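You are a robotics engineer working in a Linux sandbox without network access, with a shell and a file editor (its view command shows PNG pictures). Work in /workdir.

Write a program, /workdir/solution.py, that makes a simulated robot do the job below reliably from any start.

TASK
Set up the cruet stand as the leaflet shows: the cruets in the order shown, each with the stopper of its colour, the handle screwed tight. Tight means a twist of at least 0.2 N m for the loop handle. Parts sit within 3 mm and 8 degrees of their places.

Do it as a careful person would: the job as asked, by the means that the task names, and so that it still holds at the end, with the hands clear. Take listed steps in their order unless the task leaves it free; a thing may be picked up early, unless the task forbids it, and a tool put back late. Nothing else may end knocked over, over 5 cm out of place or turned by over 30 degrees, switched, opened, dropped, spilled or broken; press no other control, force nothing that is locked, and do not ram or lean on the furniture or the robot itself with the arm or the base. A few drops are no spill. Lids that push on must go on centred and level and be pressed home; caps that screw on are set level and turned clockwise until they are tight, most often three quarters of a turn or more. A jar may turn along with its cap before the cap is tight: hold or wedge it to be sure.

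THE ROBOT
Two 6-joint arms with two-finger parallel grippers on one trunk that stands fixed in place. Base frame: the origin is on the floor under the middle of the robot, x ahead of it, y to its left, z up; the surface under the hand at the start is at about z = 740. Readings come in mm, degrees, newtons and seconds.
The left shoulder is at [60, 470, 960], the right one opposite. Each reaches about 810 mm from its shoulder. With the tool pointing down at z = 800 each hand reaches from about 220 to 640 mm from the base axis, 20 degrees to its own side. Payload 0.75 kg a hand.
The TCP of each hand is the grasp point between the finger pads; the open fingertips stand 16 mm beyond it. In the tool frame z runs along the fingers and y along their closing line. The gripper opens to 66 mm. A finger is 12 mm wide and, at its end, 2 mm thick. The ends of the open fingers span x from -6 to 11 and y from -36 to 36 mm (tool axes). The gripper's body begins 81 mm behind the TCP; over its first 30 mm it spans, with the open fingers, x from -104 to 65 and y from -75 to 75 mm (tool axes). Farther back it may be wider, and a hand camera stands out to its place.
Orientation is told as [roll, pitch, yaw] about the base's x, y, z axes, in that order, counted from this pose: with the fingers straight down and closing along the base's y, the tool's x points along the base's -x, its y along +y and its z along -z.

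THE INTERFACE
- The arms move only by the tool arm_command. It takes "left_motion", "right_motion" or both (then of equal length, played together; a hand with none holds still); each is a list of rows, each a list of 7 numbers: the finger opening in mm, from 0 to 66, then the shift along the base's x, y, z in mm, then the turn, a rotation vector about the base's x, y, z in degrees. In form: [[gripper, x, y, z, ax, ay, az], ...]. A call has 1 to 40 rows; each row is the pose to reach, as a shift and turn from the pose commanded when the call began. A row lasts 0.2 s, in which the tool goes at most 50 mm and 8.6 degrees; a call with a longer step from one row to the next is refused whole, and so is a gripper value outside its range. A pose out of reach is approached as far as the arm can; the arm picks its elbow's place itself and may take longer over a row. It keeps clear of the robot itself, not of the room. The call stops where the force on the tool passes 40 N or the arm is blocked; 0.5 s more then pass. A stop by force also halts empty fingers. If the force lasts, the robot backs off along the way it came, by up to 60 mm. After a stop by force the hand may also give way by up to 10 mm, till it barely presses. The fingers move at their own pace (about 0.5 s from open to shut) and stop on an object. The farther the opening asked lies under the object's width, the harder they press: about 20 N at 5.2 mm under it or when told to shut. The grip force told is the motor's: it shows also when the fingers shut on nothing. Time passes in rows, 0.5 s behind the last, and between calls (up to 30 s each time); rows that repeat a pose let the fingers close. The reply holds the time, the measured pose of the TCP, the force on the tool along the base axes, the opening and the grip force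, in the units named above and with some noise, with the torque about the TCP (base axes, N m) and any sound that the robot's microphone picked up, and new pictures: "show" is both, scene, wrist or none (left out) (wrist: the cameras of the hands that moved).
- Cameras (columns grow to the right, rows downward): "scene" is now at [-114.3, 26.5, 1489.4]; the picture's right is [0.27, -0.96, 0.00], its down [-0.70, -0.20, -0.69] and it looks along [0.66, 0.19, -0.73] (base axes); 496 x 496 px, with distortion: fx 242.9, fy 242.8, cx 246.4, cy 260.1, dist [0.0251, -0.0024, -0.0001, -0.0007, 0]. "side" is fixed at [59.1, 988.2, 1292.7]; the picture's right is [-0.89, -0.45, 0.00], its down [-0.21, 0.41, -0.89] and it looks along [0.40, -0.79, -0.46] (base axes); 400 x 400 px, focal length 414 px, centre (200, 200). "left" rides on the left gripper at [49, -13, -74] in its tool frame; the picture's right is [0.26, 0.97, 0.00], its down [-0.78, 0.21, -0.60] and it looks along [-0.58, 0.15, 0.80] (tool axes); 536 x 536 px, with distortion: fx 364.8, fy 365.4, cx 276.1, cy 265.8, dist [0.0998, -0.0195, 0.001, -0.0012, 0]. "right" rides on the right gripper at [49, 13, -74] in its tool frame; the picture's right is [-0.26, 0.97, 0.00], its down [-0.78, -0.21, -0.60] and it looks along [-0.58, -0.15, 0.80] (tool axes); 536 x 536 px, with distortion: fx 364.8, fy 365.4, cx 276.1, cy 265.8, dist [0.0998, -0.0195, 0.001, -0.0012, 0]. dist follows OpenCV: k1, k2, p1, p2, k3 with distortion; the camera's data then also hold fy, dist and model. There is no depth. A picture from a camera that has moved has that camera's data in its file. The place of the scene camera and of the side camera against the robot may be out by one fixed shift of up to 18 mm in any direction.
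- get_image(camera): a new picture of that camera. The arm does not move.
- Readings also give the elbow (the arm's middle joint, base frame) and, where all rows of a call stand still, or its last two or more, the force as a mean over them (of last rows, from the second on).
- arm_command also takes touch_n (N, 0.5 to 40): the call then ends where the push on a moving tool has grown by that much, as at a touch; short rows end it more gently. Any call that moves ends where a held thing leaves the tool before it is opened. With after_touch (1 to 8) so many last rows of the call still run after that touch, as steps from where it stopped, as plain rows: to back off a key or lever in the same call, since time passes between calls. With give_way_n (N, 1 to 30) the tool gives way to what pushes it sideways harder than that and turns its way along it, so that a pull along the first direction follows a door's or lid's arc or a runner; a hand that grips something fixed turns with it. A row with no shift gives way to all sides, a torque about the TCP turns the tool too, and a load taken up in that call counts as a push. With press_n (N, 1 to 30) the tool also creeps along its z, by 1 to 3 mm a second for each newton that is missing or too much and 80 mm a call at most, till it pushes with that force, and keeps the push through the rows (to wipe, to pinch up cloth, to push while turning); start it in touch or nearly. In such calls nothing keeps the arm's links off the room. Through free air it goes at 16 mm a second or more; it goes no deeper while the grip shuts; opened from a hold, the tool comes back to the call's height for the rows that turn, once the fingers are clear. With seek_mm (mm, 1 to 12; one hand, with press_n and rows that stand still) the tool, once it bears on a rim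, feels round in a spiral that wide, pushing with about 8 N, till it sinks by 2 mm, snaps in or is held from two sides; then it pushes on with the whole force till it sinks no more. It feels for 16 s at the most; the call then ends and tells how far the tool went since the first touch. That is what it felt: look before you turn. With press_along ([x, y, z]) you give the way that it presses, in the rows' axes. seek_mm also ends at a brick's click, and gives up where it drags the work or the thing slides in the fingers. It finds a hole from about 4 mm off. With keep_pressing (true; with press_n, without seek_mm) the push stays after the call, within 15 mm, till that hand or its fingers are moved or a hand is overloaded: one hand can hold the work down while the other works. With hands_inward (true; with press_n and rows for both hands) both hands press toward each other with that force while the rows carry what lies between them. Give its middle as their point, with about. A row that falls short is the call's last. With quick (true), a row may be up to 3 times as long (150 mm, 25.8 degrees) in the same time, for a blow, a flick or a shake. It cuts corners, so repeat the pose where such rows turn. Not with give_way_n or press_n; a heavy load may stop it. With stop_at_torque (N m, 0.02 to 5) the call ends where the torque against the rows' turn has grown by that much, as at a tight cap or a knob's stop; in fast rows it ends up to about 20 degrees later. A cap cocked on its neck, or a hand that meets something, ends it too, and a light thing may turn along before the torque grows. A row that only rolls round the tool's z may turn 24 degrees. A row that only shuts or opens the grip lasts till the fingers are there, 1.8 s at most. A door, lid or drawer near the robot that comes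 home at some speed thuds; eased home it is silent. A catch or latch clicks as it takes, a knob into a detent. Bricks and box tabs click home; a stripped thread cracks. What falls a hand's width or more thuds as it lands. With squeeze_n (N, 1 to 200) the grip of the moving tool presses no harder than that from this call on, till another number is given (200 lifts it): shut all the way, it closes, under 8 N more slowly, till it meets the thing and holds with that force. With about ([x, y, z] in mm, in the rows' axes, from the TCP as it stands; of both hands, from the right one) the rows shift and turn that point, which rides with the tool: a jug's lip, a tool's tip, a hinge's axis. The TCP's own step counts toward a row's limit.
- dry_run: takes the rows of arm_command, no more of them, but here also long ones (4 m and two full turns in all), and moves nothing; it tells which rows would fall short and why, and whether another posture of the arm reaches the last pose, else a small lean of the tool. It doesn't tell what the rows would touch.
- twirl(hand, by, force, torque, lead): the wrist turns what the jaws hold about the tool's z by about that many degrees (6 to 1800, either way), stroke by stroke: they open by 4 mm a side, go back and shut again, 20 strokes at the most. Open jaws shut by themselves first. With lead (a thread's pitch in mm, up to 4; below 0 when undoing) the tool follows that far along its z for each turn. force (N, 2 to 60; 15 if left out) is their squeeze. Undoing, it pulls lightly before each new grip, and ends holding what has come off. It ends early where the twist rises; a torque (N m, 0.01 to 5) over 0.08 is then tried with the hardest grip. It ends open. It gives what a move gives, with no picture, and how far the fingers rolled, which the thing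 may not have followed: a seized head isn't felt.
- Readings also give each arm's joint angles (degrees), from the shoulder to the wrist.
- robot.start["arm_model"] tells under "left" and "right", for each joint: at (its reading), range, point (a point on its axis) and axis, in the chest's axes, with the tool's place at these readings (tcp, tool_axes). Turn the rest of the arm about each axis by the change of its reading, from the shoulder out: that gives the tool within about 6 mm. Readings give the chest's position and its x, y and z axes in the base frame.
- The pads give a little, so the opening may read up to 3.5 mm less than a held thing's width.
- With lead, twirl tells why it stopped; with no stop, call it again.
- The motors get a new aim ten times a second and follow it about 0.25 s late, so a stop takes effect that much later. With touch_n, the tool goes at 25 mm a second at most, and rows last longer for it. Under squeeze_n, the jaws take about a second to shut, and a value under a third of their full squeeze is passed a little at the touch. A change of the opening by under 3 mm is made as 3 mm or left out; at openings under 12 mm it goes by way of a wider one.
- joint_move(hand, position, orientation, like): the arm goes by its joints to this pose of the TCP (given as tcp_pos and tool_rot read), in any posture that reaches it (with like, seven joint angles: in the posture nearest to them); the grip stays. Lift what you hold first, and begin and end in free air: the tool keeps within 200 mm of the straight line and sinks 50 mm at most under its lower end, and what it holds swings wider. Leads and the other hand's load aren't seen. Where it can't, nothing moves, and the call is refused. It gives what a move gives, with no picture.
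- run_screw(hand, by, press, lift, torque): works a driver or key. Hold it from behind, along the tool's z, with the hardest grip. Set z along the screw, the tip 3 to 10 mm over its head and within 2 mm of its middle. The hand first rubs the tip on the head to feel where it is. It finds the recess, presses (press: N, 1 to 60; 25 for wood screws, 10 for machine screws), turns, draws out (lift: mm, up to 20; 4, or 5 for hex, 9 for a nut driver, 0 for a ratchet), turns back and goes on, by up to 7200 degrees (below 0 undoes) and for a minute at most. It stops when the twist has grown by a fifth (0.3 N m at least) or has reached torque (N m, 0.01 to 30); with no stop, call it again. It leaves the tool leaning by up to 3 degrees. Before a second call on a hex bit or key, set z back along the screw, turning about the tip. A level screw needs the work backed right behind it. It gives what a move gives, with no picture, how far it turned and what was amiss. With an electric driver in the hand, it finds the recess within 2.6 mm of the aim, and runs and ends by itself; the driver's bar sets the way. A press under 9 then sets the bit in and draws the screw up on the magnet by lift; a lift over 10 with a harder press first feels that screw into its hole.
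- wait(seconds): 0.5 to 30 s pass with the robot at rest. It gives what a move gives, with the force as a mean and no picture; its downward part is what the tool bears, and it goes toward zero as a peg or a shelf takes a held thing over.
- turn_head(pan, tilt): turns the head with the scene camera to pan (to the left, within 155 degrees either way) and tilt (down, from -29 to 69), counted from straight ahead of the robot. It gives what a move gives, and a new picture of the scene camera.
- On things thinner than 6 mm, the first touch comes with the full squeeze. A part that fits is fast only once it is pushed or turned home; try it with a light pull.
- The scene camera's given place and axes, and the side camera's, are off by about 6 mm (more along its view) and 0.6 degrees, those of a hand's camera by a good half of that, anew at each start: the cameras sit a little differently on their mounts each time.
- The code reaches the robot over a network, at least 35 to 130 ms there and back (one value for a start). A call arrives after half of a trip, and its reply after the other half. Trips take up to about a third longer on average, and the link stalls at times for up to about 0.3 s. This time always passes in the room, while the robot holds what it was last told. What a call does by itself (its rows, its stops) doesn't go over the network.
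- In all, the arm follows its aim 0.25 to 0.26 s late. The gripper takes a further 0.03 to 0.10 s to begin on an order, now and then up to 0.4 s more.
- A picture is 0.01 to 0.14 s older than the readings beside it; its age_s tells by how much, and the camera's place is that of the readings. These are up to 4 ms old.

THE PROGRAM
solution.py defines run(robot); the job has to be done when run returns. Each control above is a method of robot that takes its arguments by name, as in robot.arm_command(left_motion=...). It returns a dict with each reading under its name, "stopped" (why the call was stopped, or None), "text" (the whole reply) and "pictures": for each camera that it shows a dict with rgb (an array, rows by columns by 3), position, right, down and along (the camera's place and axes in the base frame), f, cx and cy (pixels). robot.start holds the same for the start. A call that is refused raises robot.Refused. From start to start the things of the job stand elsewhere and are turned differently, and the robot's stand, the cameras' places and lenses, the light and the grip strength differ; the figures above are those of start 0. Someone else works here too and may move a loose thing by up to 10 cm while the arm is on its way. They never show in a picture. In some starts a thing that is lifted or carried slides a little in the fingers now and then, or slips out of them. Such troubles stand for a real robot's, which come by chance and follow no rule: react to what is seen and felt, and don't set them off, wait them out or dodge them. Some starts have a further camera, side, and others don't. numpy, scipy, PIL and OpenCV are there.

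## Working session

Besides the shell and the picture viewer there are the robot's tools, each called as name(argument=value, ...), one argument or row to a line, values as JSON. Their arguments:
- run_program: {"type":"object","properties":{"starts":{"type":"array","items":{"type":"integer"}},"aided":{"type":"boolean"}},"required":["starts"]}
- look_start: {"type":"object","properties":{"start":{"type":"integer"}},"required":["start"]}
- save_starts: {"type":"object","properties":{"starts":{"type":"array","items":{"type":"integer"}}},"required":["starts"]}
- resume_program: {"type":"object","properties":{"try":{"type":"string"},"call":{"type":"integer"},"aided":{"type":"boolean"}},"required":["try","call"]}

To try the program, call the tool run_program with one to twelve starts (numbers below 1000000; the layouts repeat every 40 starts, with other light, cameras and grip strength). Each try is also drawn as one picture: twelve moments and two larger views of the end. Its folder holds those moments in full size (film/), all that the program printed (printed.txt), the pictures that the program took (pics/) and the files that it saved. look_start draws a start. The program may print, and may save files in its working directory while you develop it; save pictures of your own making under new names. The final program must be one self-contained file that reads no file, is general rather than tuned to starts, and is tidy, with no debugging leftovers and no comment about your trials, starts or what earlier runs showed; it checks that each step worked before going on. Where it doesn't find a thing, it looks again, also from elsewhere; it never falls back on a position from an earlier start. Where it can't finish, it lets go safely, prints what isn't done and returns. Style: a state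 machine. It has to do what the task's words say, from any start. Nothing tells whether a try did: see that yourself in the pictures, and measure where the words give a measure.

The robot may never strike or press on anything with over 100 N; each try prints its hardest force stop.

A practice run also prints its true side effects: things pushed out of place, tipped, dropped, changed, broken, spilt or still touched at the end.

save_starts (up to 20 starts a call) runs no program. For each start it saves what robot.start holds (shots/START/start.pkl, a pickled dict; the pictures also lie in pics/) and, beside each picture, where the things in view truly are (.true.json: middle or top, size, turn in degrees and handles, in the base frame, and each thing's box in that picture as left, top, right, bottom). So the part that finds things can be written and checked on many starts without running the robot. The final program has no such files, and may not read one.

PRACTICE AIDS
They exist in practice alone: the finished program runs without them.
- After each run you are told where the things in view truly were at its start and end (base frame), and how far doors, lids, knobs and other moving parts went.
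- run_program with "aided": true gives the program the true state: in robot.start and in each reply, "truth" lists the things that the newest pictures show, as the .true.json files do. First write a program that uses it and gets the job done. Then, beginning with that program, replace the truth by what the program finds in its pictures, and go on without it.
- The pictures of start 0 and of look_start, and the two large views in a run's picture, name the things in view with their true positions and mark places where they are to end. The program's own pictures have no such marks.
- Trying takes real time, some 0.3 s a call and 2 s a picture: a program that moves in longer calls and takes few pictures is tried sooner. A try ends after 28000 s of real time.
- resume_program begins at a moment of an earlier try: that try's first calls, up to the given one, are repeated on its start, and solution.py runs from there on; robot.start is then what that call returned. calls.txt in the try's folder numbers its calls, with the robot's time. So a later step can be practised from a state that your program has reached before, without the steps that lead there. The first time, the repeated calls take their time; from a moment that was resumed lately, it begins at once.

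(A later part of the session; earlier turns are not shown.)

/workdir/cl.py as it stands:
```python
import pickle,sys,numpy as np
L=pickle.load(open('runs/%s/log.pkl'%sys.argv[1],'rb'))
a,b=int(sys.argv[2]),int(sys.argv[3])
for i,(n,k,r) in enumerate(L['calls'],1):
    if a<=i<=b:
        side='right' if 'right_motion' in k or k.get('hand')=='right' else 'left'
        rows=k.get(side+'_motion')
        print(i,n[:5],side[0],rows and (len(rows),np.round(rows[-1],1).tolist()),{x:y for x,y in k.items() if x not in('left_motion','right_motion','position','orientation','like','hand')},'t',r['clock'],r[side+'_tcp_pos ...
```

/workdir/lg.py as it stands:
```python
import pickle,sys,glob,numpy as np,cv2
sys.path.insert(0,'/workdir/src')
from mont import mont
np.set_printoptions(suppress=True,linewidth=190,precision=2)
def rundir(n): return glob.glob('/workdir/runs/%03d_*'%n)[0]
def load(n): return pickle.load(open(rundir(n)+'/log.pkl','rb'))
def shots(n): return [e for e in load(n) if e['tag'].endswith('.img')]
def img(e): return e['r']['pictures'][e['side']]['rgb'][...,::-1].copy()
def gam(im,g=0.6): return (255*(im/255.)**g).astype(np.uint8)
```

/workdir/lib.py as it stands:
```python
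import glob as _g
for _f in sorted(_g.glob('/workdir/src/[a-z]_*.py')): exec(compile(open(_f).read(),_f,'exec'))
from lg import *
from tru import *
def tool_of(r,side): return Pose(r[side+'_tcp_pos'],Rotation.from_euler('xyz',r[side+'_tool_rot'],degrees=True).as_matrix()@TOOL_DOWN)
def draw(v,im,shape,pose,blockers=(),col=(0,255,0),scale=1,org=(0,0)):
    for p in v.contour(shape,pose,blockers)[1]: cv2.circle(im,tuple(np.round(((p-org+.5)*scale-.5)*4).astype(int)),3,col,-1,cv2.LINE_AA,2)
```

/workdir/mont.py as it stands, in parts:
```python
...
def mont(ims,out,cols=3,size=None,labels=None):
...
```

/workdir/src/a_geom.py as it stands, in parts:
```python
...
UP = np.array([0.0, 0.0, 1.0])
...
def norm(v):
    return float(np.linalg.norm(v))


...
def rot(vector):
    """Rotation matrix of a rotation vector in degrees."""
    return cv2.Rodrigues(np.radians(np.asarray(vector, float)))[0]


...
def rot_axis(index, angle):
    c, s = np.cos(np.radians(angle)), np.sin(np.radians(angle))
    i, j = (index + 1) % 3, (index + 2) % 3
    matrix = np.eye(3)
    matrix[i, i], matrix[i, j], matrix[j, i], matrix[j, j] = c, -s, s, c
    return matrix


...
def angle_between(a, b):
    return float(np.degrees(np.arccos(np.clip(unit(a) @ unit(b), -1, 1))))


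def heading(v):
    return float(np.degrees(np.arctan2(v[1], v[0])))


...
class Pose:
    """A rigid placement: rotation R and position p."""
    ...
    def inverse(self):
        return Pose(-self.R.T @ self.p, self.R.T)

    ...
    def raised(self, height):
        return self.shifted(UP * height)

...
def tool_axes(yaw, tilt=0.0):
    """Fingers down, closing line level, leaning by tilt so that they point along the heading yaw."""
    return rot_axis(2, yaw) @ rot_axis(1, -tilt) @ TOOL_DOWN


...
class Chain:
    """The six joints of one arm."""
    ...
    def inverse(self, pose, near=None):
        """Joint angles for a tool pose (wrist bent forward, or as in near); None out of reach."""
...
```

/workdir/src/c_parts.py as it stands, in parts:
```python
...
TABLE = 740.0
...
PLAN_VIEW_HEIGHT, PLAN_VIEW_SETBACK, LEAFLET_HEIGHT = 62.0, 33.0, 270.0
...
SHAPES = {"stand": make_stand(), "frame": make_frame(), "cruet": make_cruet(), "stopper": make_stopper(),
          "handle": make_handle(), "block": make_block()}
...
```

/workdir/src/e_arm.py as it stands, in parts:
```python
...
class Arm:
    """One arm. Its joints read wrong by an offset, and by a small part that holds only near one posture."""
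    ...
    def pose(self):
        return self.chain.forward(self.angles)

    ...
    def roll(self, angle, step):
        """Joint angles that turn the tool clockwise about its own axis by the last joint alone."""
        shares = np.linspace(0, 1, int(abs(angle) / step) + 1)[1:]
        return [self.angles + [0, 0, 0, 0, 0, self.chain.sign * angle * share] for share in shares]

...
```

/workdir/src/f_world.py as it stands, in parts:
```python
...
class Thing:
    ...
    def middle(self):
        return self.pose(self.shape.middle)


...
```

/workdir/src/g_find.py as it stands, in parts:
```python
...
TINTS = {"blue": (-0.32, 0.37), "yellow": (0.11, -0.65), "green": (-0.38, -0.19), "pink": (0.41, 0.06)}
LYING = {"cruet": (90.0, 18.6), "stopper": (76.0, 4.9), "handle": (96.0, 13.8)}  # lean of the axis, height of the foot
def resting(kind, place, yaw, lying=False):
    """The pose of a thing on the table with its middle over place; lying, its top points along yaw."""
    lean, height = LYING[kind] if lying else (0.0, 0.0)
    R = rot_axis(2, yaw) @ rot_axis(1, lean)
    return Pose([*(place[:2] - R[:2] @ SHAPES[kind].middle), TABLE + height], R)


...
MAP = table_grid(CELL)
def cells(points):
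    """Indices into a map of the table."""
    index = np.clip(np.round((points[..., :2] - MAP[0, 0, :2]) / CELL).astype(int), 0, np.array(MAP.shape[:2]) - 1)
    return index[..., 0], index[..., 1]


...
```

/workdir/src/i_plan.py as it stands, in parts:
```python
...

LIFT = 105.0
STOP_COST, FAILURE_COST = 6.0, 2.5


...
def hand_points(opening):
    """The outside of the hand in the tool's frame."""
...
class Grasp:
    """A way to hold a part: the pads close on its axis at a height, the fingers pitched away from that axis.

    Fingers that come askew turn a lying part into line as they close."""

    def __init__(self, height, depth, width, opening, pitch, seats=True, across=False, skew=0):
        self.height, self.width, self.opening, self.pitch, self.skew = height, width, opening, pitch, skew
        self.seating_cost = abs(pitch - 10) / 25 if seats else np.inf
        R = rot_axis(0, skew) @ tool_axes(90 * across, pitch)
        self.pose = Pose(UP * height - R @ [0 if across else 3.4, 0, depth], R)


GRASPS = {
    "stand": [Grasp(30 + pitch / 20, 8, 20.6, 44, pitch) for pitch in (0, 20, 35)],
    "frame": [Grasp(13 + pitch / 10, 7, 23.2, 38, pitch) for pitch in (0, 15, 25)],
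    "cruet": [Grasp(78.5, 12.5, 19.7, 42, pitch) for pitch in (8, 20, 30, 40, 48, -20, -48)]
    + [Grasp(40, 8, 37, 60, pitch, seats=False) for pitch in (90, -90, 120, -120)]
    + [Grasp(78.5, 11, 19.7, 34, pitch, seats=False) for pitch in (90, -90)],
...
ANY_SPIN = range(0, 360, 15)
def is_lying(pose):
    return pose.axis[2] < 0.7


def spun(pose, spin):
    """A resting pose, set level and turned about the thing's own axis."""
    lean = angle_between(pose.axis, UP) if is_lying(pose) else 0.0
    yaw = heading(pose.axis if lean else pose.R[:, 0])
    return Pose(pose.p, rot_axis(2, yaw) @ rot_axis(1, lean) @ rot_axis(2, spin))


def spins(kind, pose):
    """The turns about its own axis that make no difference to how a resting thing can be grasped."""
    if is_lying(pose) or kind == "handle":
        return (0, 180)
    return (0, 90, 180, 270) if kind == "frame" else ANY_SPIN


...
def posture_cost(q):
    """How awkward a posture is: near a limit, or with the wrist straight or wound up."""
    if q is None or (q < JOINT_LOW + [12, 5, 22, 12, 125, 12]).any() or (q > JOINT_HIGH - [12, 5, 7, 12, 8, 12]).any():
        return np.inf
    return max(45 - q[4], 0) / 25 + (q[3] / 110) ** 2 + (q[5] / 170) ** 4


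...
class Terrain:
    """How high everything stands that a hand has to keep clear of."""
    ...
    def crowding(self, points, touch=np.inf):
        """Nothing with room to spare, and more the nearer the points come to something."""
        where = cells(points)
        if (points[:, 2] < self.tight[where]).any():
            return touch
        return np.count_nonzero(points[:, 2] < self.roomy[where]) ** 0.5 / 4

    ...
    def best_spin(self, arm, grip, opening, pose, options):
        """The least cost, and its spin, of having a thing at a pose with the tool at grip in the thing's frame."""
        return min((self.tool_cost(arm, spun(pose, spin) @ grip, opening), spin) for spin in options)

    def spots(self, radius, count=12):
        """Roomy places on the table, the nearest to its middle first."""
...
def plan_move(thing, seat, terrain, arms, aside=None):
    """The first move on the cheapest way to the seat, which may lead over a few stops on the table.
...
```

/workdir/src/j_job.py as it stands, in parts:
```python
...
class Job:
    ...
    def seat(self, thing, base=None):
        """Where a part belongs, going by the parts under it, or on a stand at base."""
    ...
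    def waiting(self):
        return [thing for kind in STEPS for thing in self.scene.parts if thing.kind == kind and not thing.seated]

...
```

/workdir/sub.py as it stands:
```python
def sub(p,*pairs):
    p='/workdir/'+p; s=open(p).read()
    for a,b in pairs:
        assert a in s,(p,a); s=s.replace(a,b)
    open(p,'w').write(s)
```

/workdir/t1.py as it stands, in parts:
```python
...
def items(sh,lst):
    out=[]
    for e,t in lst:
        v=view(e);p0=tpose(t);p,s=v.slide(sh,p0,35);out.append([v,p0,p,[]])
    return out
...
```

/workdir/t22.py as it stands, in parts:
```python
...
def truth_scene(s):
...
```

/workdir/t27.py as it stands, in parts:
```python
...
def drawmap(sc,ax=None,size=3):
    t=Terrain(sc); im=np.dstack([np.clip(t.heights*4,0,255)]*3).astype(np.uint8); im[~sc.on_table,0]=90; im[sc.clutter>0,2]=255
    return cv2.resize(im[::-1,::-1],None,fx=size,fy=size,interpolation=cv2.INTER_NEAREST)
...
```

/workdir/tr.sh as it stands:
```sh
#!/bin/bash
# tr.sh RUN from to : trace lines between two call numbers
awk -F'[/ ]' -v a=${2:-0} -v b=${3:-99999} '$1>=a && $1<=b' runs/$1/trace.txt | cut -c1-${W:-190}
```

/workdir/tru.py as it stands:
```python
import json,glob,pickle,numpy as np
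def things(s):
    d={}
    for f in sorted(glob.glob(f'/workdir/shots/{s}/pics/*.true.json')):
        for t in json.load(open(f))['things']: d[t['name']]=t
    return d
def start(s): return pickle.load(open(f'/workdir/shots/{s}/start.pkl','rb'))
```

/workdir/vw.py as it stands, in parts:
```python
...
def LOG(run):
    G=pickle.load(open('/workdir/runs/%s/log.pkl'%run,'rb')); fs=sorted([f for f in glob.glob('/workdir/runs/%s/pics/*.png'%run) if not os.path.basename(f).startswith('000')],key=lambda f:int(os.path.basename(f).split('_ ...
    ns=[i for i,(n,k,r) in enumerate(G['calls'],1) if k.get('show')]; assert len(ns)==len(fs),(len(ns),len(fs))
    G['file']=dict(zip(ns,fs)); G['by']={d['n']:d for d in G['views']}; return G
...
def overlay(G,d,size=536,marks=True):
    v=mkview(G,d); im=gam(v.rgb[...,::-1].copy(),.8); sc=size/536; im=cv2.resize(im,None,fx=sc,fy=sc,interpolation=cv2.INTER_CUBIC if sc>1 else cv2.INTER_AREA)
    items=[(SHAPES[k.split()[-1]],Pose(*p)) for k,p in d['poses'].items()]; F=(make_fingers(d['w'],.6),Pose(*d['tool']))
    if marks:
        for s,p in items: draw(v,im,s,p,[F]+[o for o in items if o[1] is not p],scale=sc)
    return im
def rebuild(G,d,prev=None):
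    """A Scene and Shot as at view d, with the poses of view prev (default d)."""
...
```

```bash
cd /workdir && cat t27.py t28.py t29.py; W=160 ./tr.sh 027_start7 1 100000 | grep -E "MOVE|SETBACK|find|lost|missed" | head -50
```

```text
from vw import *
def drawmap(sc,ax=None,size=3):
    t=Terrain(sc); im=np.dstack([np.clip(t.heights*4,0,255)]*3).astype(np.uint8); im[~sc.on_table,0]=90; im[sc.clutter>0,2]=255
    return cv2.resize(im[::-1,::-1],None,fx=size,fy=size,interpolation=cv2.INTER_NEAREST)
if __name__=='__main__':
  ims=[]
  for run,name in (('022_start1','blue stopper'),('022_start6','yellow cruet')):
    G=LOG(run); d=G['views'][-1]; sc,shot,th=rebuild(G,d); t=th[name]; print(t.middle,heading(t.pose.axis),th['block'].pose.p,heading(th['block'].pose.R[:,0]))
    ims.append(drawmap(sc)[:,150:])
    best=min(G['views'][-40:],key=lambda d:norm(d['cam'][0]-t.middle)+3*angle_between(d['cam'][1][:,2],t.middle-d['cam'][0])+1e3*(name not in d['poses'] or norm(d['poses'][name][0]-t.pose.p)>20)); ims.append(overlay(G,best,450))
  H=450; cv2.imwrite('v/a.jpg',np.vstack([np.hstack(ims[:2]),np.hstack(ims[2:])]))
from t22 import *
def q3(m,pose,spin): 
    q=m.arm.chain.inverse(spun(pose,spin)@m.grasp.pose); return '%d'%q[2]
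def sim(s,keep=None):
    W,miss=truth_scene(s); J=object.__new__(Job); by={t.name:t for t in W.things}; t0=time.time()
    for a in W.arms: a.read=None
    init=Job.__init__
    class A: pass
    J.arms=W.arms; J.scene=W; J.stand,J.frame,J.handle,J.block=(by[k] for k in('stand','frame','handle','block'))
    J.cruets={c:by[c+' cruet'] for c in TINTS}; J.stoppers={c:by[c+' stopper'] for c in TINTS}
    J.first_ring=45.; J.unchecked=[J.handle,*J.stoppers.values()]; J.tight=False; J.setbacks=J.surveys=J.moves=0; J.use=lambda a:None; o=[]; J.move=None; J.slides=0; W.lost=False
    if keep is not None: keep.append(J)
    while J.waiting():
        try: st=J.choose().__name__
        except Setback as e: st=str(e)
        if st=='study_post': J.stand.shape=make_stand(POST); continue
        if st!='approach': o.append('STUCK '+st); break
        m=J.move; t=m.thing; pick=q3(m,t.pose,m.spin); d=m.destination or J.seat(t); place=''
        if t is not J.stand:
            c,sp=Terrain(W,[t]).best_spin(m.arm,m.grasp.pose,m.grasp.opening,d,spins(t.kind,d) if m.destination else seat_spins(t.kind) if t is not J.handle else ANY_SPIN); place=q3(m,d,sp)
        else: place='%dmm'%norm(d.p-t.pose.p)
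        o.append('%s%s%s%d%s%s/%s'%((t.colour or '')[:1],t.kind[:3 if t is J.stand else 1].upper(),m.arm.side[0],m.grasp.pitch,':' if m.destination is None else '~' if is_lying(m.destination) else '^',pick,place))
        t.pose=d; t.seated=m.destination is None
    return s,' '.join(o),'%.0fs'%(time.time()-t0)
if __name__=='__main__':
    from multiprocessing import Pool
    for r in Pool(2).imap(sim,eval(sys.argv[1])): print(*r)
from t28 import *
import sys
ims=[]
for s in eval(sys.argv[1]):
    k=[]; sim(s,k); J=k[0]; W=J.scene; H=Terrain(W).heights
    im=cv2.applyColorMap(np.uint8(np.clip(H*1.9,0,255)),cv2.COLORMAP_TURBO); im[~W.on_table&(H==0)]=0
    ims.append(cv2.resize(im[:135,20:290][::-1,::-1],None,fx=2,fy=2,interpolation=0)); t=J.waiting()[0]; T=Terrain(W,[t])
    print(s,W.wall,t.name,t.middle.round(),is_lying(t.pose) and round(heading(t.pose.axis)),'stand',J.stand.pose.p.round())
    print('  ',[(a.side[0],g.pitch,round(c,1)) for a in J.arms for g in GRASPS[t.kind] for c,_ in [T.best_spin(a,g.pose,g.opening,t.pose,spins(t.kind,t.pose))] if c<1e9])
    print('  seat',[(a.side[0],g.pitch,round(c,1)) for a in J.arms for g in GRASPS[t.kind] for c,_ in [T.best_spin(a,g.pose,g.opening,J.seat(t),ANY_SPIN)] if c<1e9 and g.seating_cost<9], len(T.spots(45)))
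mont(ims,'v/a.png',2,None,eval(sys.argv[1]))
23/10    find blue cruet (1.31 [ 511.7 -209.4  740. ] False)
23/10    find yellow cruet (1.39 [605.1 -71.2 740. ] False)
23/10    find green cruet (1.32 [ 489.1 -129.1  740. ] False)
23/10    find pink cruet (1.69 [307.7  79.3 740. ] False)
23/10    find stand (1.18 [557.  194.5 740. ] False)
23/10    find frame (1.28 [441.5 413.5 740. ] False)
23/10    find block (1.16 [398.  -78.5 740. ] False)
23/10    find blue stopper (0.97 [528.7  31.8 740. ] False)
23/10    find yellow stopper (1.54 [392.  132.2 740. ] False)
23/10    find green stopper (1.35 [ 343.4 -268.4  740. ] False)
23/10    find pink stopper (1.41 [ 338.  -113.3  740. ] False)
23/10    find handle (0.74 [588.   80.7 753.8] True)
43/20 == MOVE stand left 20 285 cost 1.17 from [558.7 191.2 780. ]  to [506.8 221.2 740. ] False T[554, 195] y-81 t0 z740
47/22    missed stand (0.00 0.66 False [-2.3 -0.1 -0.9 -0.2  0.7 -0. ])
47/22    find stand None
47/22    lost stand (0.04 0.63 False [-4.   8.9 -0.5  0.2  0.4  0. ])
69/32    find stand (1.03 [557.  269.5 740. ] False)
80/36 == MOVE frame left 15 180 cost 4.06 from [442.5 411.1 750. ]  to None None T[436, 415] y168 t0 z740
104/43 !! SETBACK the frame did not go home
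127/47 !! SETBACK the frame did not go home
142/51 !! SETBACK the frame did not go home
161/55 !! SETBACK the frame did not go home
177/58 == MOVE frame left 25 0 cost 4.27 from [594.7 427.5 750. ]  to None None T[588, 432] y-149 t0 z740
205/65 !! SETBACK the frame did not go home
231/70 == MOVE pink cruet left 8 300 cost 0.37 from [313.5  76.8 790. ]  to None None T[309, 80] y-28 t0 z740
259/78 == MOVE yellow cruet right 40 60 cost 8.70 from [605.  -73.6 790. ]  to [352.  72. 740.] False T[602, -68] y-53 t0 z740
290/84 == MOVE yellow cruet left 20 150 cost 1.02 from [353.2  74.6 790. ]  to None None T[348, 79] y-9 t0 z740
325/92 == MOVE green cruet right 20 75 cost 7.26 from [ 490.2 -136.1  790. ]  to [352.  72. 740.] False T[487, -131] y29 t0 z740
348/98 == MOVE green cruet left 8 240 cost 0.52 from [352.6  72.8 790. ]  to None None T[348, 77] y13 t0 z740
383/106 == MOVE blue cruet right 20 0 cost 7.50 from [ 522.2 -226.2  790. ]  to [352.  72. 740.] False T[519, -221] y-111 t0 z740
407/112 == MOVE blue cruet left 8 240 cost 0.78 from [352.3  72.3 790. ]  to None None T[347, 76] y-38 t0 z740
437/120 == MOVE yellow stopper left 15 15 cost 3.34 from [394. 131. 760.]  to None None T[389, 135] y83 t0 z740
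463/128 == MOVE blue stopper left 28 300 cost 4.36 from [531.8  30.6 759.9]  to None None T[527, 35] y89 t0 z740
489/136 == MOVE pink stopper left 28 330 cost 4.92 from [ 339.6 -114.1  760. ]  to None None T[336, -110] y-45 t0 z740
531/144 == MOVE green stopper right -36 30 cost 9.84 from [ 344.5 -269.1  760. ]  to [352.  76. 740.] False T[342, -265] y78 t0 z740
556/150 == MOVE green stopper left 15 75 cost 2.92 from [354.3  76.6 760. ]  to None None T[349, 81] y-27 t0 z740
```

```bash
cd /workdir && cat > t36.py <<'E'
from t27 import *
def job_at(run,n=None):
    G=LOG(run); d=G['views'][-1] if n is None else G['by'][n]; sc,shot,th=rebuild(G,d)
    arms=[]
    for side in ('left','right'):
        a=Arm.__new__(Arm); a.side=side; a.chain=Chain(side); a.held=None; arms.append(a)
    J=object.__new__(Job); J.arms=arms; J.scene=sc; J.stand,J.frame,J.handle,J.block=(th.get(k) for k in('stand','frame','handle','block'))
    J.cruets={c:th[c+' cruet'] for c in TINTS}; J.stoppers={c:th[c+' stopper'] for c in TINTS}; sc.order=('blue','yellow','green','pink')
    for t in sc.parts: t.seated=t is not J.stand and norm(t.pose.p[:2]-J.stand.pose.p[:2])<60 and t.pose.p[2]>TABLE+10
    J.first_ring=heading(J.cruets['blue'].pose.p-J.stand.pose.p) if J.cruets['blue'].seated else 45.
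    return J,G
if __name__=='__main__':
    J,G=job_at(sys.argv[1]); W=J.scene; t=J.waiting()[0]
    cv2.imwrite('v/a.jpg',drawmap(W)[:,150:])
    print(W.wall,t.name,t.middle.round(),is_lying(t.pose) and round(heading(t.pose.axis)),'stand',J.stand.pose.p.round())
    for W.margin in (4,0):
        T=Terrain(W,[t])
        print('  ',[(a.side[0],g.pitch,round(c,1)) for a in J.arms for g in GRASPS[t.kind] for c,_ in [T.best_spin(a,g.pose,g.opening,t.pose,spins(t.kind,t.pose))] if c<1e9])
        print('  seat',[(a.side[0],g.pitch,round(c,1)) for a in J.arms for g in GRASPS[t.kind] for c,_ in [T.best_spin(a,g.pose,g.opening,J.seat(t),ANY_SPIN)] if c<1e9 and g.seating_cost<9], len(T.spots(45)))
        m=plan_move(t,J.seat(t),T,J.arms); print(m and m.cost)
    for a in J.arms:
      for g in GRASPS[t.kind]:
        for sp in (0,180):
            tool=spun(t.pose,sp)@g.pose; q=a.chain.inverse(tool)
            if q is not None: print(a.side[0],g.pitch,g.skew,sp,q.round(),round(posture_cost(q),1),T.crowding(tool(hand_points(g.opening))),a.chain.inverse(tool.raised(LIFT)) is not None)
E
python3 t36.py 027_start7
```

```text
681.9412320650097 handle [608.  30. 749.] -80 stand [554. 271. 740.]
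   []
  seat [('l', 0, np.float64(1.0))] 12
None
   []
  seat [('l', 0, np.float64(1.0))] 12
None
l -138 0 180 [ 29.  77.  27.  40.  54. 112.] inf inf True
l 130 -28 0 [ 36.  67.  43.  11.  37. -24.] inf 0.0 True
l -130 28 180 [ 36.  65.  46.  12.  35. 155.] inf 0.25 True
```

View /workdir/v/a.jpg

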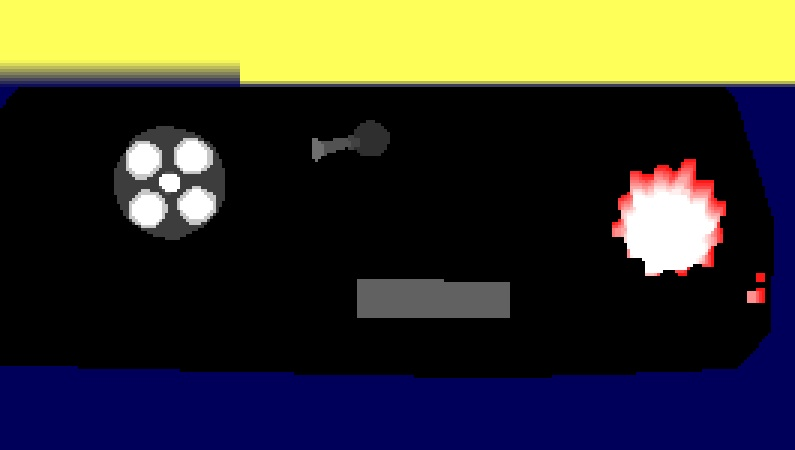

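```bash
cd /workdir && cat t22.py | head -40; python3 - <<'E'
from sub import sub
sub('src/i_plan.py',('''        where = cells(points)
        if (points[:, 2] < self.tight[where]).any():
''','''        where = cells(points)
        if (points[:, 2] < self.tight[where]).any() or ((points[:, 0] < BODY_FRONT) & (points[:, 2] < BODY_TOP)).any():
'''),("LIFT = 105.0\n","LIFT = 105.0\nBODY_FRONT, BODY_TOP = 172.0, 890.0\n"))
E
cat > t37.py <<'E'
from t22 import *
P={}
for s in range(40):
    W,_=truth_scene(s)
    for t in W.parts: P.setdefault(t.kind,[]).append([*t.middle[:2],W.wall])
for k,v in P.items():
    v=np.array(v); r=np.array([min(norm(p[:2]-[60,470]),norm(p[:2]-[60,-470])) for p in v])
    print(k,'x',np.percentile(v[:,0],[0,5,50,95,100]),'y',np.percentile(v[:,1],[0,5,50,95,100]),'r',np.percentile(r,[50,90,97,100]),'to wall',np.percentile(v[:,2]-v[:,0],[0,5]))
print(sorted(set(np.round([p[2] for p in P['stand']]))))
E
python3 t37.py
```

```text
from sv import *
import time
def box(t,h,grow=3):
    c=np.array([[x*(t['size'][0]/2+grow),y*(t['size'][1]/2+grow),z] for x in(-1,1) for y in(-1,1) for z in(0,h)]); return relief(Shape([Convex(c)],0),Pose([*t['centre'][:2],TABLE],rot_axis(2,t['yaw'])))
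def truth_scene(s):
    T=things(s); A=[]
    for side in('left','right'):
        a=object.__new__(Arm); a.side=side; a.chain=Chain(side); a.held=None; A.append(a)
    th=[Thing('cruet',c) for c in TINTS]+[Thing('stand'),Thing('frame')]+[Thing('stopper',c) for c in TINTS]+[Thing('handle'),Thing('block')]
    W=Scene(A,th); miss=[]
    for t in th:
        x=T.get(TN.get(t.kind,t.name))
        if x is None: miss.append(t.name); continue
        ly=x['tilt']>45; t.pose=resting(t.kind,np.array(x['centre']),x['yaw']+(90 if t.kind=='stopper' else -90)*ly,ly)
    L=[x for k,x in T.items() if 'leaflet' in k]; W.wall=min(x['centre'][0] for x in L)-98 if L else {1:726,7:676,26:668,32:676,31:676,33:676,34:676}.get(s,626)
    cy=T['cruet leaflet']['centre'][1] if 'cruet leaflet' in T else T['candelabra leaflet']['centre'][1]+428 if 'candelabra leaflet' in T else 379; W.leaflets=LEAFLET_HEIGHT*np.clip((MAP[...,0]-W.wall)/np.where(MAP[...,1]>cy-195,150,36),0,1)
    W.clutter=np.max([box(x,40 if 'block' in k else 66,3 if 'block' in k else -8) for k,x in T.items() if 'tree' in k and 'leaflet' not in k]+[0*MAP[...,0]],0)
    W.on_table=(MAP[...,0]>max(W.wall-385,235))&(MAP[...,0]<W.wall)&(MAP[...,1]<max(t.pose.p[1] for t in th if t.pose)+90)
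    W.order=tuple(TINTS); return W,miss
if __name__=='__main__':
  for s in range(40):
    W,miss=truth_scene(s); st=W.things[4]
    print(s,miss,W.wall,st.pose and st.pose.p[:2],[round(norm((st.pose.p-a.chain.shoulder)[:2])) for a in W.arms],round(min(t.middle[0] for t in W.things if t.pose)),end=' || ' if s%2==0 else '\n')
cruet x [273.   296.   484.   601.05 658.  ] y [-398.   -306.2  -117.5    98.05  258.  ] r [538.82 638.59 674.93 693.12] to wall [41.   51.85]
stand x [309.  354.1 483.5 538.8 568. ] y [-42.   -3.1  93.  243.7 272. ] r [555.59 630.62 642.29 654.78] to wall [104.   115.45]
frame x [338.  354.4 490.5 553.5 583. ] y [121.   226.65 307.5  466.9  485.  ] r [462.23 513.65 552.29 587.01] to wall [93.   95.95]
stopper x [266.  283.  426.  578.2 641. ] y [-414.  -366.3  -95.   159.1  312. ] r [506.32 610.85 641.03 705.78] to wall [35.  58.9]
handle x [293.   303.65 341.   523.6  604.  ] y [-80.  -30.  203.  327.1 411. ] r [391.16 509.5  635.81 697.16] to wall [72.  98.7]
[np.float64(578.0), np.float64(617.0), np.float64(625.0), np.float64(626.0), np.float64(628.0), np.float64(668.0), np.float64(676.0), np.float64(678.0), np.float64(726.0)]
```

```bash
cd /workdir && cat > t38.py <<'E'
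from t22 import *
W,_=truth_scene(7)
for t in W.things: t.pose=None
W.clutter*=0; W.margin=0.; W.on_table[:]=True
def reach(kind,lying,yaw,gap,y=0):
    best=None
    for x in range(420,700,10):
        if gap not in TT or x not in TT[gap]:
            W.leaflets=LEAFLET_HEIGHT*np.clip((MAP[...,0]-x-gap)/36,0,1); TT.setdefault(gap,{})[x]=Terrain(W)
        T=TT[gap][x]; pose=resting(kind,np.array([x,y]),yaw,lying)
        ok=any(T.best_spin(a,g.pose,g.opening,pose,spins(kind,pose))[0]<np.inf for a in W.arms for g in GRASPS[kind] if lying or not g.skew)
        if not ok: return x-10
    return x
TT={}
for gap in (200,60):
  print('gap',gap)
  for kind in ('handle','stopper','cruet'):
    print(kind,'standing',reach(kind,False,0,gap),'lying',[reach(kind,True,yaw,gap) for yaw in range(0,181,15)])
  print('frame',reach('frame',False,0,gap+40),'stand',reach('stand',False,0,gap+40))
E
python3 t38.py
```

```text
gap 200
handle standing 550 lying [580, 570, 590, 550, 590, 570, 570, 570, 570, 560, 580, 570, 570]
stopper standing 600 lying [520, 570, 590, 590, 580, 560, 520, 560, 590, 500, 580, 580, 520]
cruet standing 630 lying [510, 550, 570, 560, 560, 540, 540, 590, 450, 450, 480, 620, 560]
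frame 490 stand 570
gap 60
handle standing 550 lying [580, 570, 590, 550, 590, 570, 410, 570, 570, 560, 580, 570, 570]
stopper standing 600 lying [520, 570, 590, 590, 580, 560, 410, 560, 590, 500, 580, 580, 520]
cruet standing 630 lying [510, 550, 570, 560, 560, 540, 410, 590, 450, 410, 480, 620, 560]
frame 490 stand 570
```

```bash
cd /workdir && cat > t39.py <<'E'
from lib import *
from scipy.spatial import cKDTree
def dense(first,second,z0,z1,st=1.):
    pts=[]
    for s in np.linspace(0,1,int(abs(z0-z1)/st)+2):
        x0,x1,y0,y1=np.array(first)+s*(np.array(second)-first); xs,ys=np.linspace(x0,x1,int((x1-x0)/st)+2),np.linspace(y0,y1,int((y1-y0)/st)+2)
        pts+=[(x,y,z0+s*(z1-z0)) for x in xs for y in ys if s==0 or x in(x0,x1) or y in(y0,y1)]
    return np.array(pts)
F=dense((-1.2,8.8,0,1.5),(-22.1,24,5.35,27),16,-45)
def surf(shape):
    o=[]
    for so in shape.solids:
        if isinstance(so,Lathe):
            pr=so.profile
            for a,b in zip(pr,np.roll(pr,-1,0)):
                for r,z in np.linspace(a,b,int(norm(b-a))+2):
                    an=np.linspace(0,2*np.pi,int(6.3*r)+2); o.append(so.place(np.c_[r*np.cos(an),r*np.sin(an),z+0*an]))
    return cKDTree(np.concatenate(o))
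S={k:surf(SHAPES[k]) for k in GRASPS}
def check(kind,g):
    f=F+[0,g.opening/2,0]; H=np.r_[f,f*[1,-1,1],hand_points(g.opening)[hand_points(g.opening)[:,2]<-44]]; P=g.pose(H); o=[]
    for lying,spin in [(False,0)]+[(True,0),(True,180)]*(kind in LYING):
        pose=spun(resting(kind,np.zeros(2),0,lying),spin); W=pose(P); low=W[:,2].min()-TABLE
        if low<-3 or (pose.R@g.pose.R)[2,2]>-.3: continue
        gap=min(S[kind].query(pose.inverse()(W[W[:,2]<900]+UP*h),distance_upper_bound=20)[0].min() for h in (0,3,6,10,15,25))
        o.append('%s lean %d low %.1f gap %.1f'%('lying' if lying else 'stand',angle_between((pose.R@g.pose.R)[:,2],-UP),low,gap))
    print(kind,g.height,'pitch',g.pitch,'skew',g.skew,'open',g.opening,'|',' ; '.join(o))
if __name__=='__main__':
    for k,gs in GRASPS.items():
        for g in gs: check(k,g)
E
python3 t39.py
```

```text
stand 30.0 pitch 0 skew 0 open 44 | stand lean 0 low 22.0 gap 7.0
stand 31.0 pitch 20 skew 0 open 44 | stand lean 19 low 21.6 gap 6.6
stand 31.75 pitch 35 skew 0 open 44 | stand lean 34 low 22.1 gap 7.1
frame 13.0 pitch 0 skew 0 open 38 | stand lean 0 low 4.0 gap 4.8
frame 14.5 pitch 15 skew 0 open 38 | stand lean 14 low 4.4 gap 5.2
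frame 15.5 pitch 25 skew 0 open 38 | stand lean 25 low 5.1 gap 4.6
cruet 78.5 pitch 8 skew 0 open 42 | stand lean 7 low 74.3 gap 9.8
cruet 78.5 pitch 20 skew 0 open 42 | stand lean 19 low 73.4 gap 9.8
cruet 78.5 pitch 30 skew 0 open 42 | stand lean 29 low 72.8 gap 9.8
cruet 78.5 pitch 40 skew 0 open 42 | stand lean 39 low 72.3 gap 9.8 ; lying lean 50 low 1.1 gap 10.6
cruet 78.5 pitch 48 skew 0 open 42 | stand lean 48 low 72.1 gap 9.8 ; lying lean 42 low 12.9 gap 10.6
cruet 78.5 pitch -20 skew 0 open 42 | stand lean 19 low 73.6 gap 9.8
cruet 78.5 pitch -48 skew 0 open 42 | stand lean 48 low 66.6 gap 9.8 ; lying lean 42 low 12.4 gap 10.6
cruet 40 pitch 90 skew 0 open 60 | lying lean 0 low 10.6 gap 11.5
cruet 40 pitch -90 skew 0 open 60 | lying lean 0 low 10.6 gap 11.5
cruet 40 pitch 120 skew 0 open 60 | lying lean 29 low 9.0 gap 11.4
cruet 40 pitch -120 skew 0 open 60 | lying lean 29 low 9.4 gap 11.4
cruet 78.5 pitch 90 skew 0 open 34 | lying lean 0 low 13.6 gap 7.0
cruet 78.5 pitch -90 skew 0 open 34 | lying lean 0 low 13.6 gap 6.9
stopper 26 pitch 15 skew 0 open 40 | stand lean 14 low 18.8 gap 9.8
stopper 26 pitch 28 skew 0 open 40 | stand lean 27 low 18.2 gap 9.8 ; lying lean 48 low -2.4 gap 9.8
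stopper 26 pitch 38 skew 0 open 40 | stand lean 38 low 17.9 gap 9.8 ; lying lean 38 low 3.6 gap 9.8
stopper 26 pitch 46 skew 0 open 40 | stand lean 45 low 17.9 gap 9.8 ; lying lean 29 low 3.7 gap 9.8
stopper 26 pitch -20 skew 0 open 40 | stand lean 19 low 18.8 gap 9.8 ; lying lean 56 low 3.4 gap 9.8
stopper 26 pitch -36 skew 0 open 40 | stand lean 36 low 18.4 gap 9.8 ; lying lean 40 low 3.1 gap 9.8
stopper 26 pitch 60 skew 0 open 40 | stand lean 59 low 11.3 gap 10.0 ; lying lean 15 low 4.2 gap 9.8
stopper 26 pitch -60 skew 0 open 40 | lying lean 15 low 3.9 gap 9.8
stopper 26 pitch 76 skew 0 open 40 | lying lean 0 low 5.2 gap 9.8
stopper 26 pitch -76 skew 0 open 40 | lying lean 0 low 5.2 gap 9.8
stopper 26 pitch 90 skew 0 open 32 | lying lean 14 low 5.0 gap 5.8
stopper 26 pitch -90 skew 0 open 32 | lying lean 14 low 5.2 gap 5.8
stopper 26 pitch 110 skew 0 open 32 | lying lean 34 low 4.0 gap 5.8
stopper 26 pitch -110 skew 0 open 32 | lying lean 34 low 4.5 gap 5.8
stopper 26 pitch 125 skew 0 open 32 | lying lean 49 low 3.8 gap 5.8
stopper 9 pitch 90 skew 0 open 26 | lying lean 14 low 2.9 gap 4.3
stopper 9 pitch -90 skew 0 open 26 | lying lean 14 low 3.1 gap 4.3
stopper 9 pitch 115 skew 0 open 26 | lying lean 38 low 1.3 gap 4.3
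handle 77.0 pitch 0 skew 0 open 30 | stand lean 0 low 69.0 gap 11.3
handle 42 pitch 96 skew 0 open 36 | lying lean 0 low 3.4 gap 11.2
handle 42 pitch -96 skew 0 open 36 | lying lean 0 low 3.4 gap 11.0
handle 42 pitch 72 skew 0 open 36 | stand lean 72 low 6.9 gap 0.1 ; lying lean 24 low 2.1 gap 8.6
handle 42 pitch -72 skew 0 open 36 | lying lean 24 low 1.7 gap 9.1
handle 42 pitch 120 skew 0 open 36 | lying lean 23 low 1.7 gap 10.7
handle 42 pitch -120 skew 0 open 36 | lying lean 23 low 2.1 gap 10.3
handle 42 pitch -138 skew 0 open 36 | lying lean 41 low 1.9 gap 9.6
handle 42 pitch 52 skew 0 open 62 | stand lean 52 low 34.1 gap 9.3 ; lying lean 44 low 1.9 gap 14.3
handle 42 pitch -51 skew 0 open 62 | stand lean 50 low 20.1 gap 9.3 ; lying lean 45 low 1.3 gap 14.9
handle 42 pitch 60 skew 0 open 62 | stand lean 59 low 27.3 gap 9.2 ; lying lean 36 low 1.9 gap 15.7
handle 42 pitch 55 skew 28 open 44 | stand lean 59 low 20.3 gap 0.1 ; lying lean 40 low 0.7 gap 0.2
handle 42 pitch 55 skew -28 open 44 | stand lean 59 low 20.3 gap 0.1 ; lying lean 40 low 0.7 gap 0.2
handle 42 pitch -55 skew 28 open 44 | stand lean 59 low -1.1 gap 0.0 ; lying lean 40 low 0.2 gap 0.1
handle 42 pitch -55 skew -28 open 44 | stand lean 59 low -1.1 gap 0.0 ; lying lean 40 low 0.2 gap 0.1
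handle 42 pitch 130 skew 28 open 44 | lying lean 34 low 0.3 gap 1.8
handle 42 pitch 130 skew -28 open 44 | lying lean 34 low 0.3 gap 1.8
handle 42 pitch -130 skew 28 open 44 | lying lean 34 low 0.7 gap 0.3
handle 42 pitch -130 skew -28 open 44 | lying lean 34 low 0.7 gap 0.3
```

```bash
cd /workdir && python3 - <<'E'
from sub import sub
sub('src/i_plan.py',('''    Fingers that come askew turn a lying part into line as they close."""

    def __init__(self, height, depth, width, opening, pitch, seats=True, across=False, skew=0):
        self.height, self.width, self.opening, self.pitch, self.skew = height, width, opening, pitch, skew
        self.seating_cost = abs(pitch - 10) / 25 if seats else np.inf
        R = rot_axis(0, skew) @ tool_axes(90 * across, pitch)
        self.pose = Pose(UP * height - R @ [0 if across else 3.4, 0, depth], R)
''','''    The fingers may come askew, turned about the vertical, at a part that lies with the given lean."""

    def __init__(self, height, depth, width, opening, pitch, seats=True, across=False, skew=0, lean=90):
        self.height, self.width, self.opening, self.pitch, self.skew = height, width, opening, pitch, skew
        self.seating_cost = abs(pitch - 10) / 25 if seats and not skew else np.inf
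        R = rot(skew * rot_axis(1, -lean * np.sign(pitch)) @ UP) @ tool_axes(90 * across, pitch)
        self.pose = Pose(UP * height - R @ [0 if across else 3.4, 0, depth], R)
'''))
E
cat > t40.py <<'E'
from t39 import *
def gap(kind,g):
    f=F[::3]+[0,g.opening/2,0]; H=np.r_[f,f*[1,-1,1],hand_points(g.opening)[hand_points(g.opening)[:,2]<-44]]; P=g.pose(H)
    pose=spun(resting(kind,np.zeros(2),0,True),0 if g.pitch>0 else 180); W=pose(P); low=W[:,2].min()-TABLE; W=W[W[:,2]<790]
    return round(min(S[kind].query(pose.inverse()(W+UP*h),distance_upper_bound=12)[0].min() for h in (0,4,8,14,22)),1),round(low,1)
for skew in (25,45):
  for pitch in (52,-51,140,-140):
    r=[(gap('handle',Grasp(h,10,11.5,o,pitch,skew=skew,lean=96)),h,o) for h in (24,30,36,42) for o in (24,30,36,44,52,60,66)]
    print('handle',skew,pitch,[(float(a),float(b),h,o) for (a,b),h,o in sorted(r,reverse=True)[:4]])
for skew,h in ((30,26),(60,26),(90,20)):
  for pitch in (30,-30,120,-120,76,-76):
    print('stopper',skew,pitch,[(o,*map(float,gap('stopper',Grasp(h,10,19.2,o,pitch,skew=skew,lean=76)))) for o in (44,52,60,66)])
for pitch in (50,-50,130,-130): print('cruet',pitch,[(h,*map(float,gap('cruet',Grasp(h,8,37,66,pitch,skew=25,lean=90)))) for h in (30,40)])
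for p in (35,42): check('frame',Grasp(13+p/10,7,23.2,38,p))
check('stand',Grasp(32.5,8,20.6,44,48))
E
python3 t40.py
```

```text
handle 25 52 [(8.9, 3.8, 24, 66), (8.1, 3.8, 24, 60), (7.2, 3.2, 30, 66), (6.7, 3.8, 24, 52)]
handle 25 -51 [(10.1, 3.2, 24, 66), (9.2, 3.2, 24, 60), (7.7, 2.6, 30, 66), (7.1, 3.2, 24, 52)]
handle 25 140 [(11.9, 3.2, 24, 66), (10.1, 2.6, 30, 66), (8.9, 3.2, 24, 60), (8.4, 2.0, 36, 66)]
handle 25 -140 [(11.9, 3.8, 24, 66), (9.9, 3.2, 30, 66), (8.9, 3.8, 24, 60), (8.1, 2.5, 36, 66)]
handle 45 52 [(2.0, 3.8, 24, 66), (2.0, 3.8, 24, 60), (0.4, 2.5, 36, 60), (0.3, 3.2, 30, 66)]
handle 45 -51 [(2.6, 3.2, 24, 66), (2.6, 3.2, 24, 60), (0.3, 3.2, 24, 44), (0.3, 3.2, 24, 30)]
handle 45 140 [(7.0, 3.2, 24, 66), (4.0, 3.2, 24, 60), (3.2, 2.6, 30, 66), (0.5, 2.6, 30, 60)]
handle 45 -140 [(7.2, 3.8, 24, 66), (4.3, 3.8, 24, 60), (3.1, 3.2, 30, 66), (0.5, 3.8, 24, 52)]
stopper 30 30 [(44, 8.4, 3.2), (52, inf, 3.2), (60, inf, 3.2), (66, inf, 3.2)]
stopper 30 -30 [(44, 8.4, 3.1), (52, inf, 3.1), (60, inf, 3.1), (66, inf, 3.1)]
stopper 30 120 [(44, 9.1, 3.1), (52, inf, 3.1), (60, inf, 3.1), (66, inf, 3.1)]
stopper 30 -120 [(44, 9.1, 3.7), (52, inf, 3.7), (60, inf, 3.7), (66, inf, 3.7)]
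stopper 30 76 [(44, 8.5, 5.2), (52, inf, 5.2), (60, inf, 5.2), (66, inf, 5.2)]
stopper 30 -76 [(44, 8.6, 5.2), (52, inf, 5.2), (60, inf, 5.2), (66, inf, 5.2)]
stopper 60 30 [(44, 1.2, 3.2), (52, 3.4, 3.2), (60, 6.8, 3.2), (66, 9.5, 3.2)]
stopper 60 -30 [(44, 1.2, 3.1), (52, 3.4, 3.1), (60, 6.8, 3.1), (66, 9.5, 3.1)]
stopper 60 120 [(44, 0.1, 3.1), (52, 3.3, 3.1), (60, 7.1, 3.1), (66, 10.0, 3.1)]
stopper 60 -120 [(44, 0.3, 3.7), (52, 3.3, 3.7), (60, 7.1, 3.7), (66, 10.0, 3.7)]
stopper 60 76 [(44, 1.1, 5.2), (52, 3.3, 5.2), (60, 6.7, 5.2), (66, 9.4, 5.2)]
stopper 60 -76 [(44, 1.5, 5.2), (52, 3.7, 5.2), (60, 7.0, 5.2), (66, 9.7, 5.2)]
stopper 90 30 [(44, 1.8, 1.7), (52, 5.6, 1.7), (60, 9.6, 1.7), (66, inf, 1.7)]
stopper 90 -30 [(44, 1.7, 1.7), (52, 5.6, 1.7), (60, 9.5, 1.7), (66, inf, 1.7)]
stopper 90 120 [(44, 1.6, 1.7), (52, 5.5, 1.7), (60, 9.5, 1.7), (66, inf, 1.7)]
stopper 90 -120 [(44, 1.7, 2.2), (52, 5.6, 2.2), (60, 9.6, 2.2), (66, inf, 2.2)]
stopper 90 76 [(44, 1.7, 3.7), (52, 5.7, 3.7), (60, 9.6, 3.7), (66, inf, 3.7)]
stopper 90 -76 [(44, 1.7, 3.7), (52, 5.6, 3.7), (60, 9.6, 3.7), (66, inf, 3.7)]
cruet 50 [(30, 7.4, 9.5), (40, 7.4, 9.5)]
cruet -50 [(30, 7.7, 9.0), (40, 7.7, 9.0)]
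cruet 130 [(30, 6.6, 9.0), (40, 5.2, 9.0)]
cruet -130 [(30, 6.4, 9.5), (40, 4.2, 9.5)]
frame 16.5 pitch 35 skew 0 open 38 | stand lean 34 low 6.0 gap 5.1
frame 17.2 pitch 42 skew 0 open 38 | stand lean 42 low 6.9 gap 6.0
stand 32.5 pitch 48 skew 0 open 44 | stand lean 48 low 23.1 gap 8.1
```

```bash
cd /workdir && for r in "444 449" "500 504" "545 551" "596 602" "625 631" "672 677"; do python3 cl.py 027_start6 $r | sed -E 's/^([0-9]+).*\} t [0-9.]+ (\[[^]]*\]).* w ([0-9.]+ [0-9.]+).*/\1 \2 w \3;/' | tr '\n' ' '; echo; done; python3 - <<'E'
import sys; sys.argv=['x']
from vw import *
G=LOG('027_start6'); ns=[d['n'] for d in G['views'] if d['n'] in (448,549,600,629,676) or (440<d['n']<680 and d['tag']=='approach' and d['tool'][0][2]<775)]
print(ns); mont([overlay(G,G['by'][n],536)[90:380,130:420] for n in ns],'v/a.jpg',4,None,ns)
E
```

```text
444 [531.1, -25.0, 760.2] w 44.0 0.2; 445 [530.5, -23.8, 760.2] w 44.0 0.0; 446 [530.2, -22.2, 760.1] w 11.1 32.7; 447 [529.2, -21.0, 797.4] w 11.1 33.2; 448 [529.1, -21.1, 797.5] w 11.1 32.4; 449 [527.5, -22.4, 859.3] w 11.1 32.6; 
500 [469.2, -55.2, 759.3] w 43.5 0.1; 501 [469.2, -55.2, 759.3] w 43.5 0.0; 502 [462.0, -60.8, 758.5] w 11.3 33.2; 503 [462.3, -61.2, 796.6] w 0.0 23.7; 504 [460.8, -59.4, 790.4] w 0.0 23.4; 
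545 [458.7, -59.8, 758.5] w 35.1 0.1; 546 [457.4, -60.8, 758.5] w 36.7 1.7; 547 [457.2, -60.9, 758.4] w 11.6 32.5; 548 [447.6, -65.0, 781.1] w 11.6 32.9; 549 [447.9, -64.7, 781.9] w 11.6 33.0; 550 [448.8, -63.8, 839.3] w 0.0 26.2; 551 [448.0, -64.5, 835.2] w 0.0 25.9; 
596 [436.1, -44.0, 765.4] w 35.9 0.1; 597 [434.0, -45.6, 758.7] w 35.9 0.0; 598 [433.4, -46.3, 757.5] w 11.6 33.1; 599 [433.6, -46.5, 793.8] w 11.6 32.8; 600 [433.5, -46.6, 793.9] w 11.6 32.9; 601 [432.2, -48.0, 859.2] w 11.6 33.0; 602 [464.6, -68.7, 862.2] w 11.6 33.2; 
625 [462.7, -60.2, 759.6] w 44.0 0.4; 626 [463.6, -60.3, 759.4] w 44.0 0.3; 627 [465.2, -59.3, 758.7] w 11.3 33.0; 628 [463.2, -49.9, 779.0] w 11.3 33.0; 629 [463.2, -49.7, 779.4] w 11.3 32.8; 630 [465.5, -52.0, 857.8] w 0.0 24.6; 631 [464.8, -51.4, 852.3] w 0.0 24.3; 
672 [441.6, -25.0, 759.4] w 61.6 0.1; 673 [442.8, -24.2, 761.5] w 61.6 0.1; 674 [442.7, -23.9, 762.0] w 11.6 32.7; 675 [443.1, -26.3, 794.9] w 11.6 33.2; 676 [443.0, -26.3, 795.0] w 11.6 33.1; 677 [443.2, -25.5, 866.2] w 11.6 33.5; 
[442, 448, 494, 538, 549, 585, 600, 621, 629, 663, 676]
```

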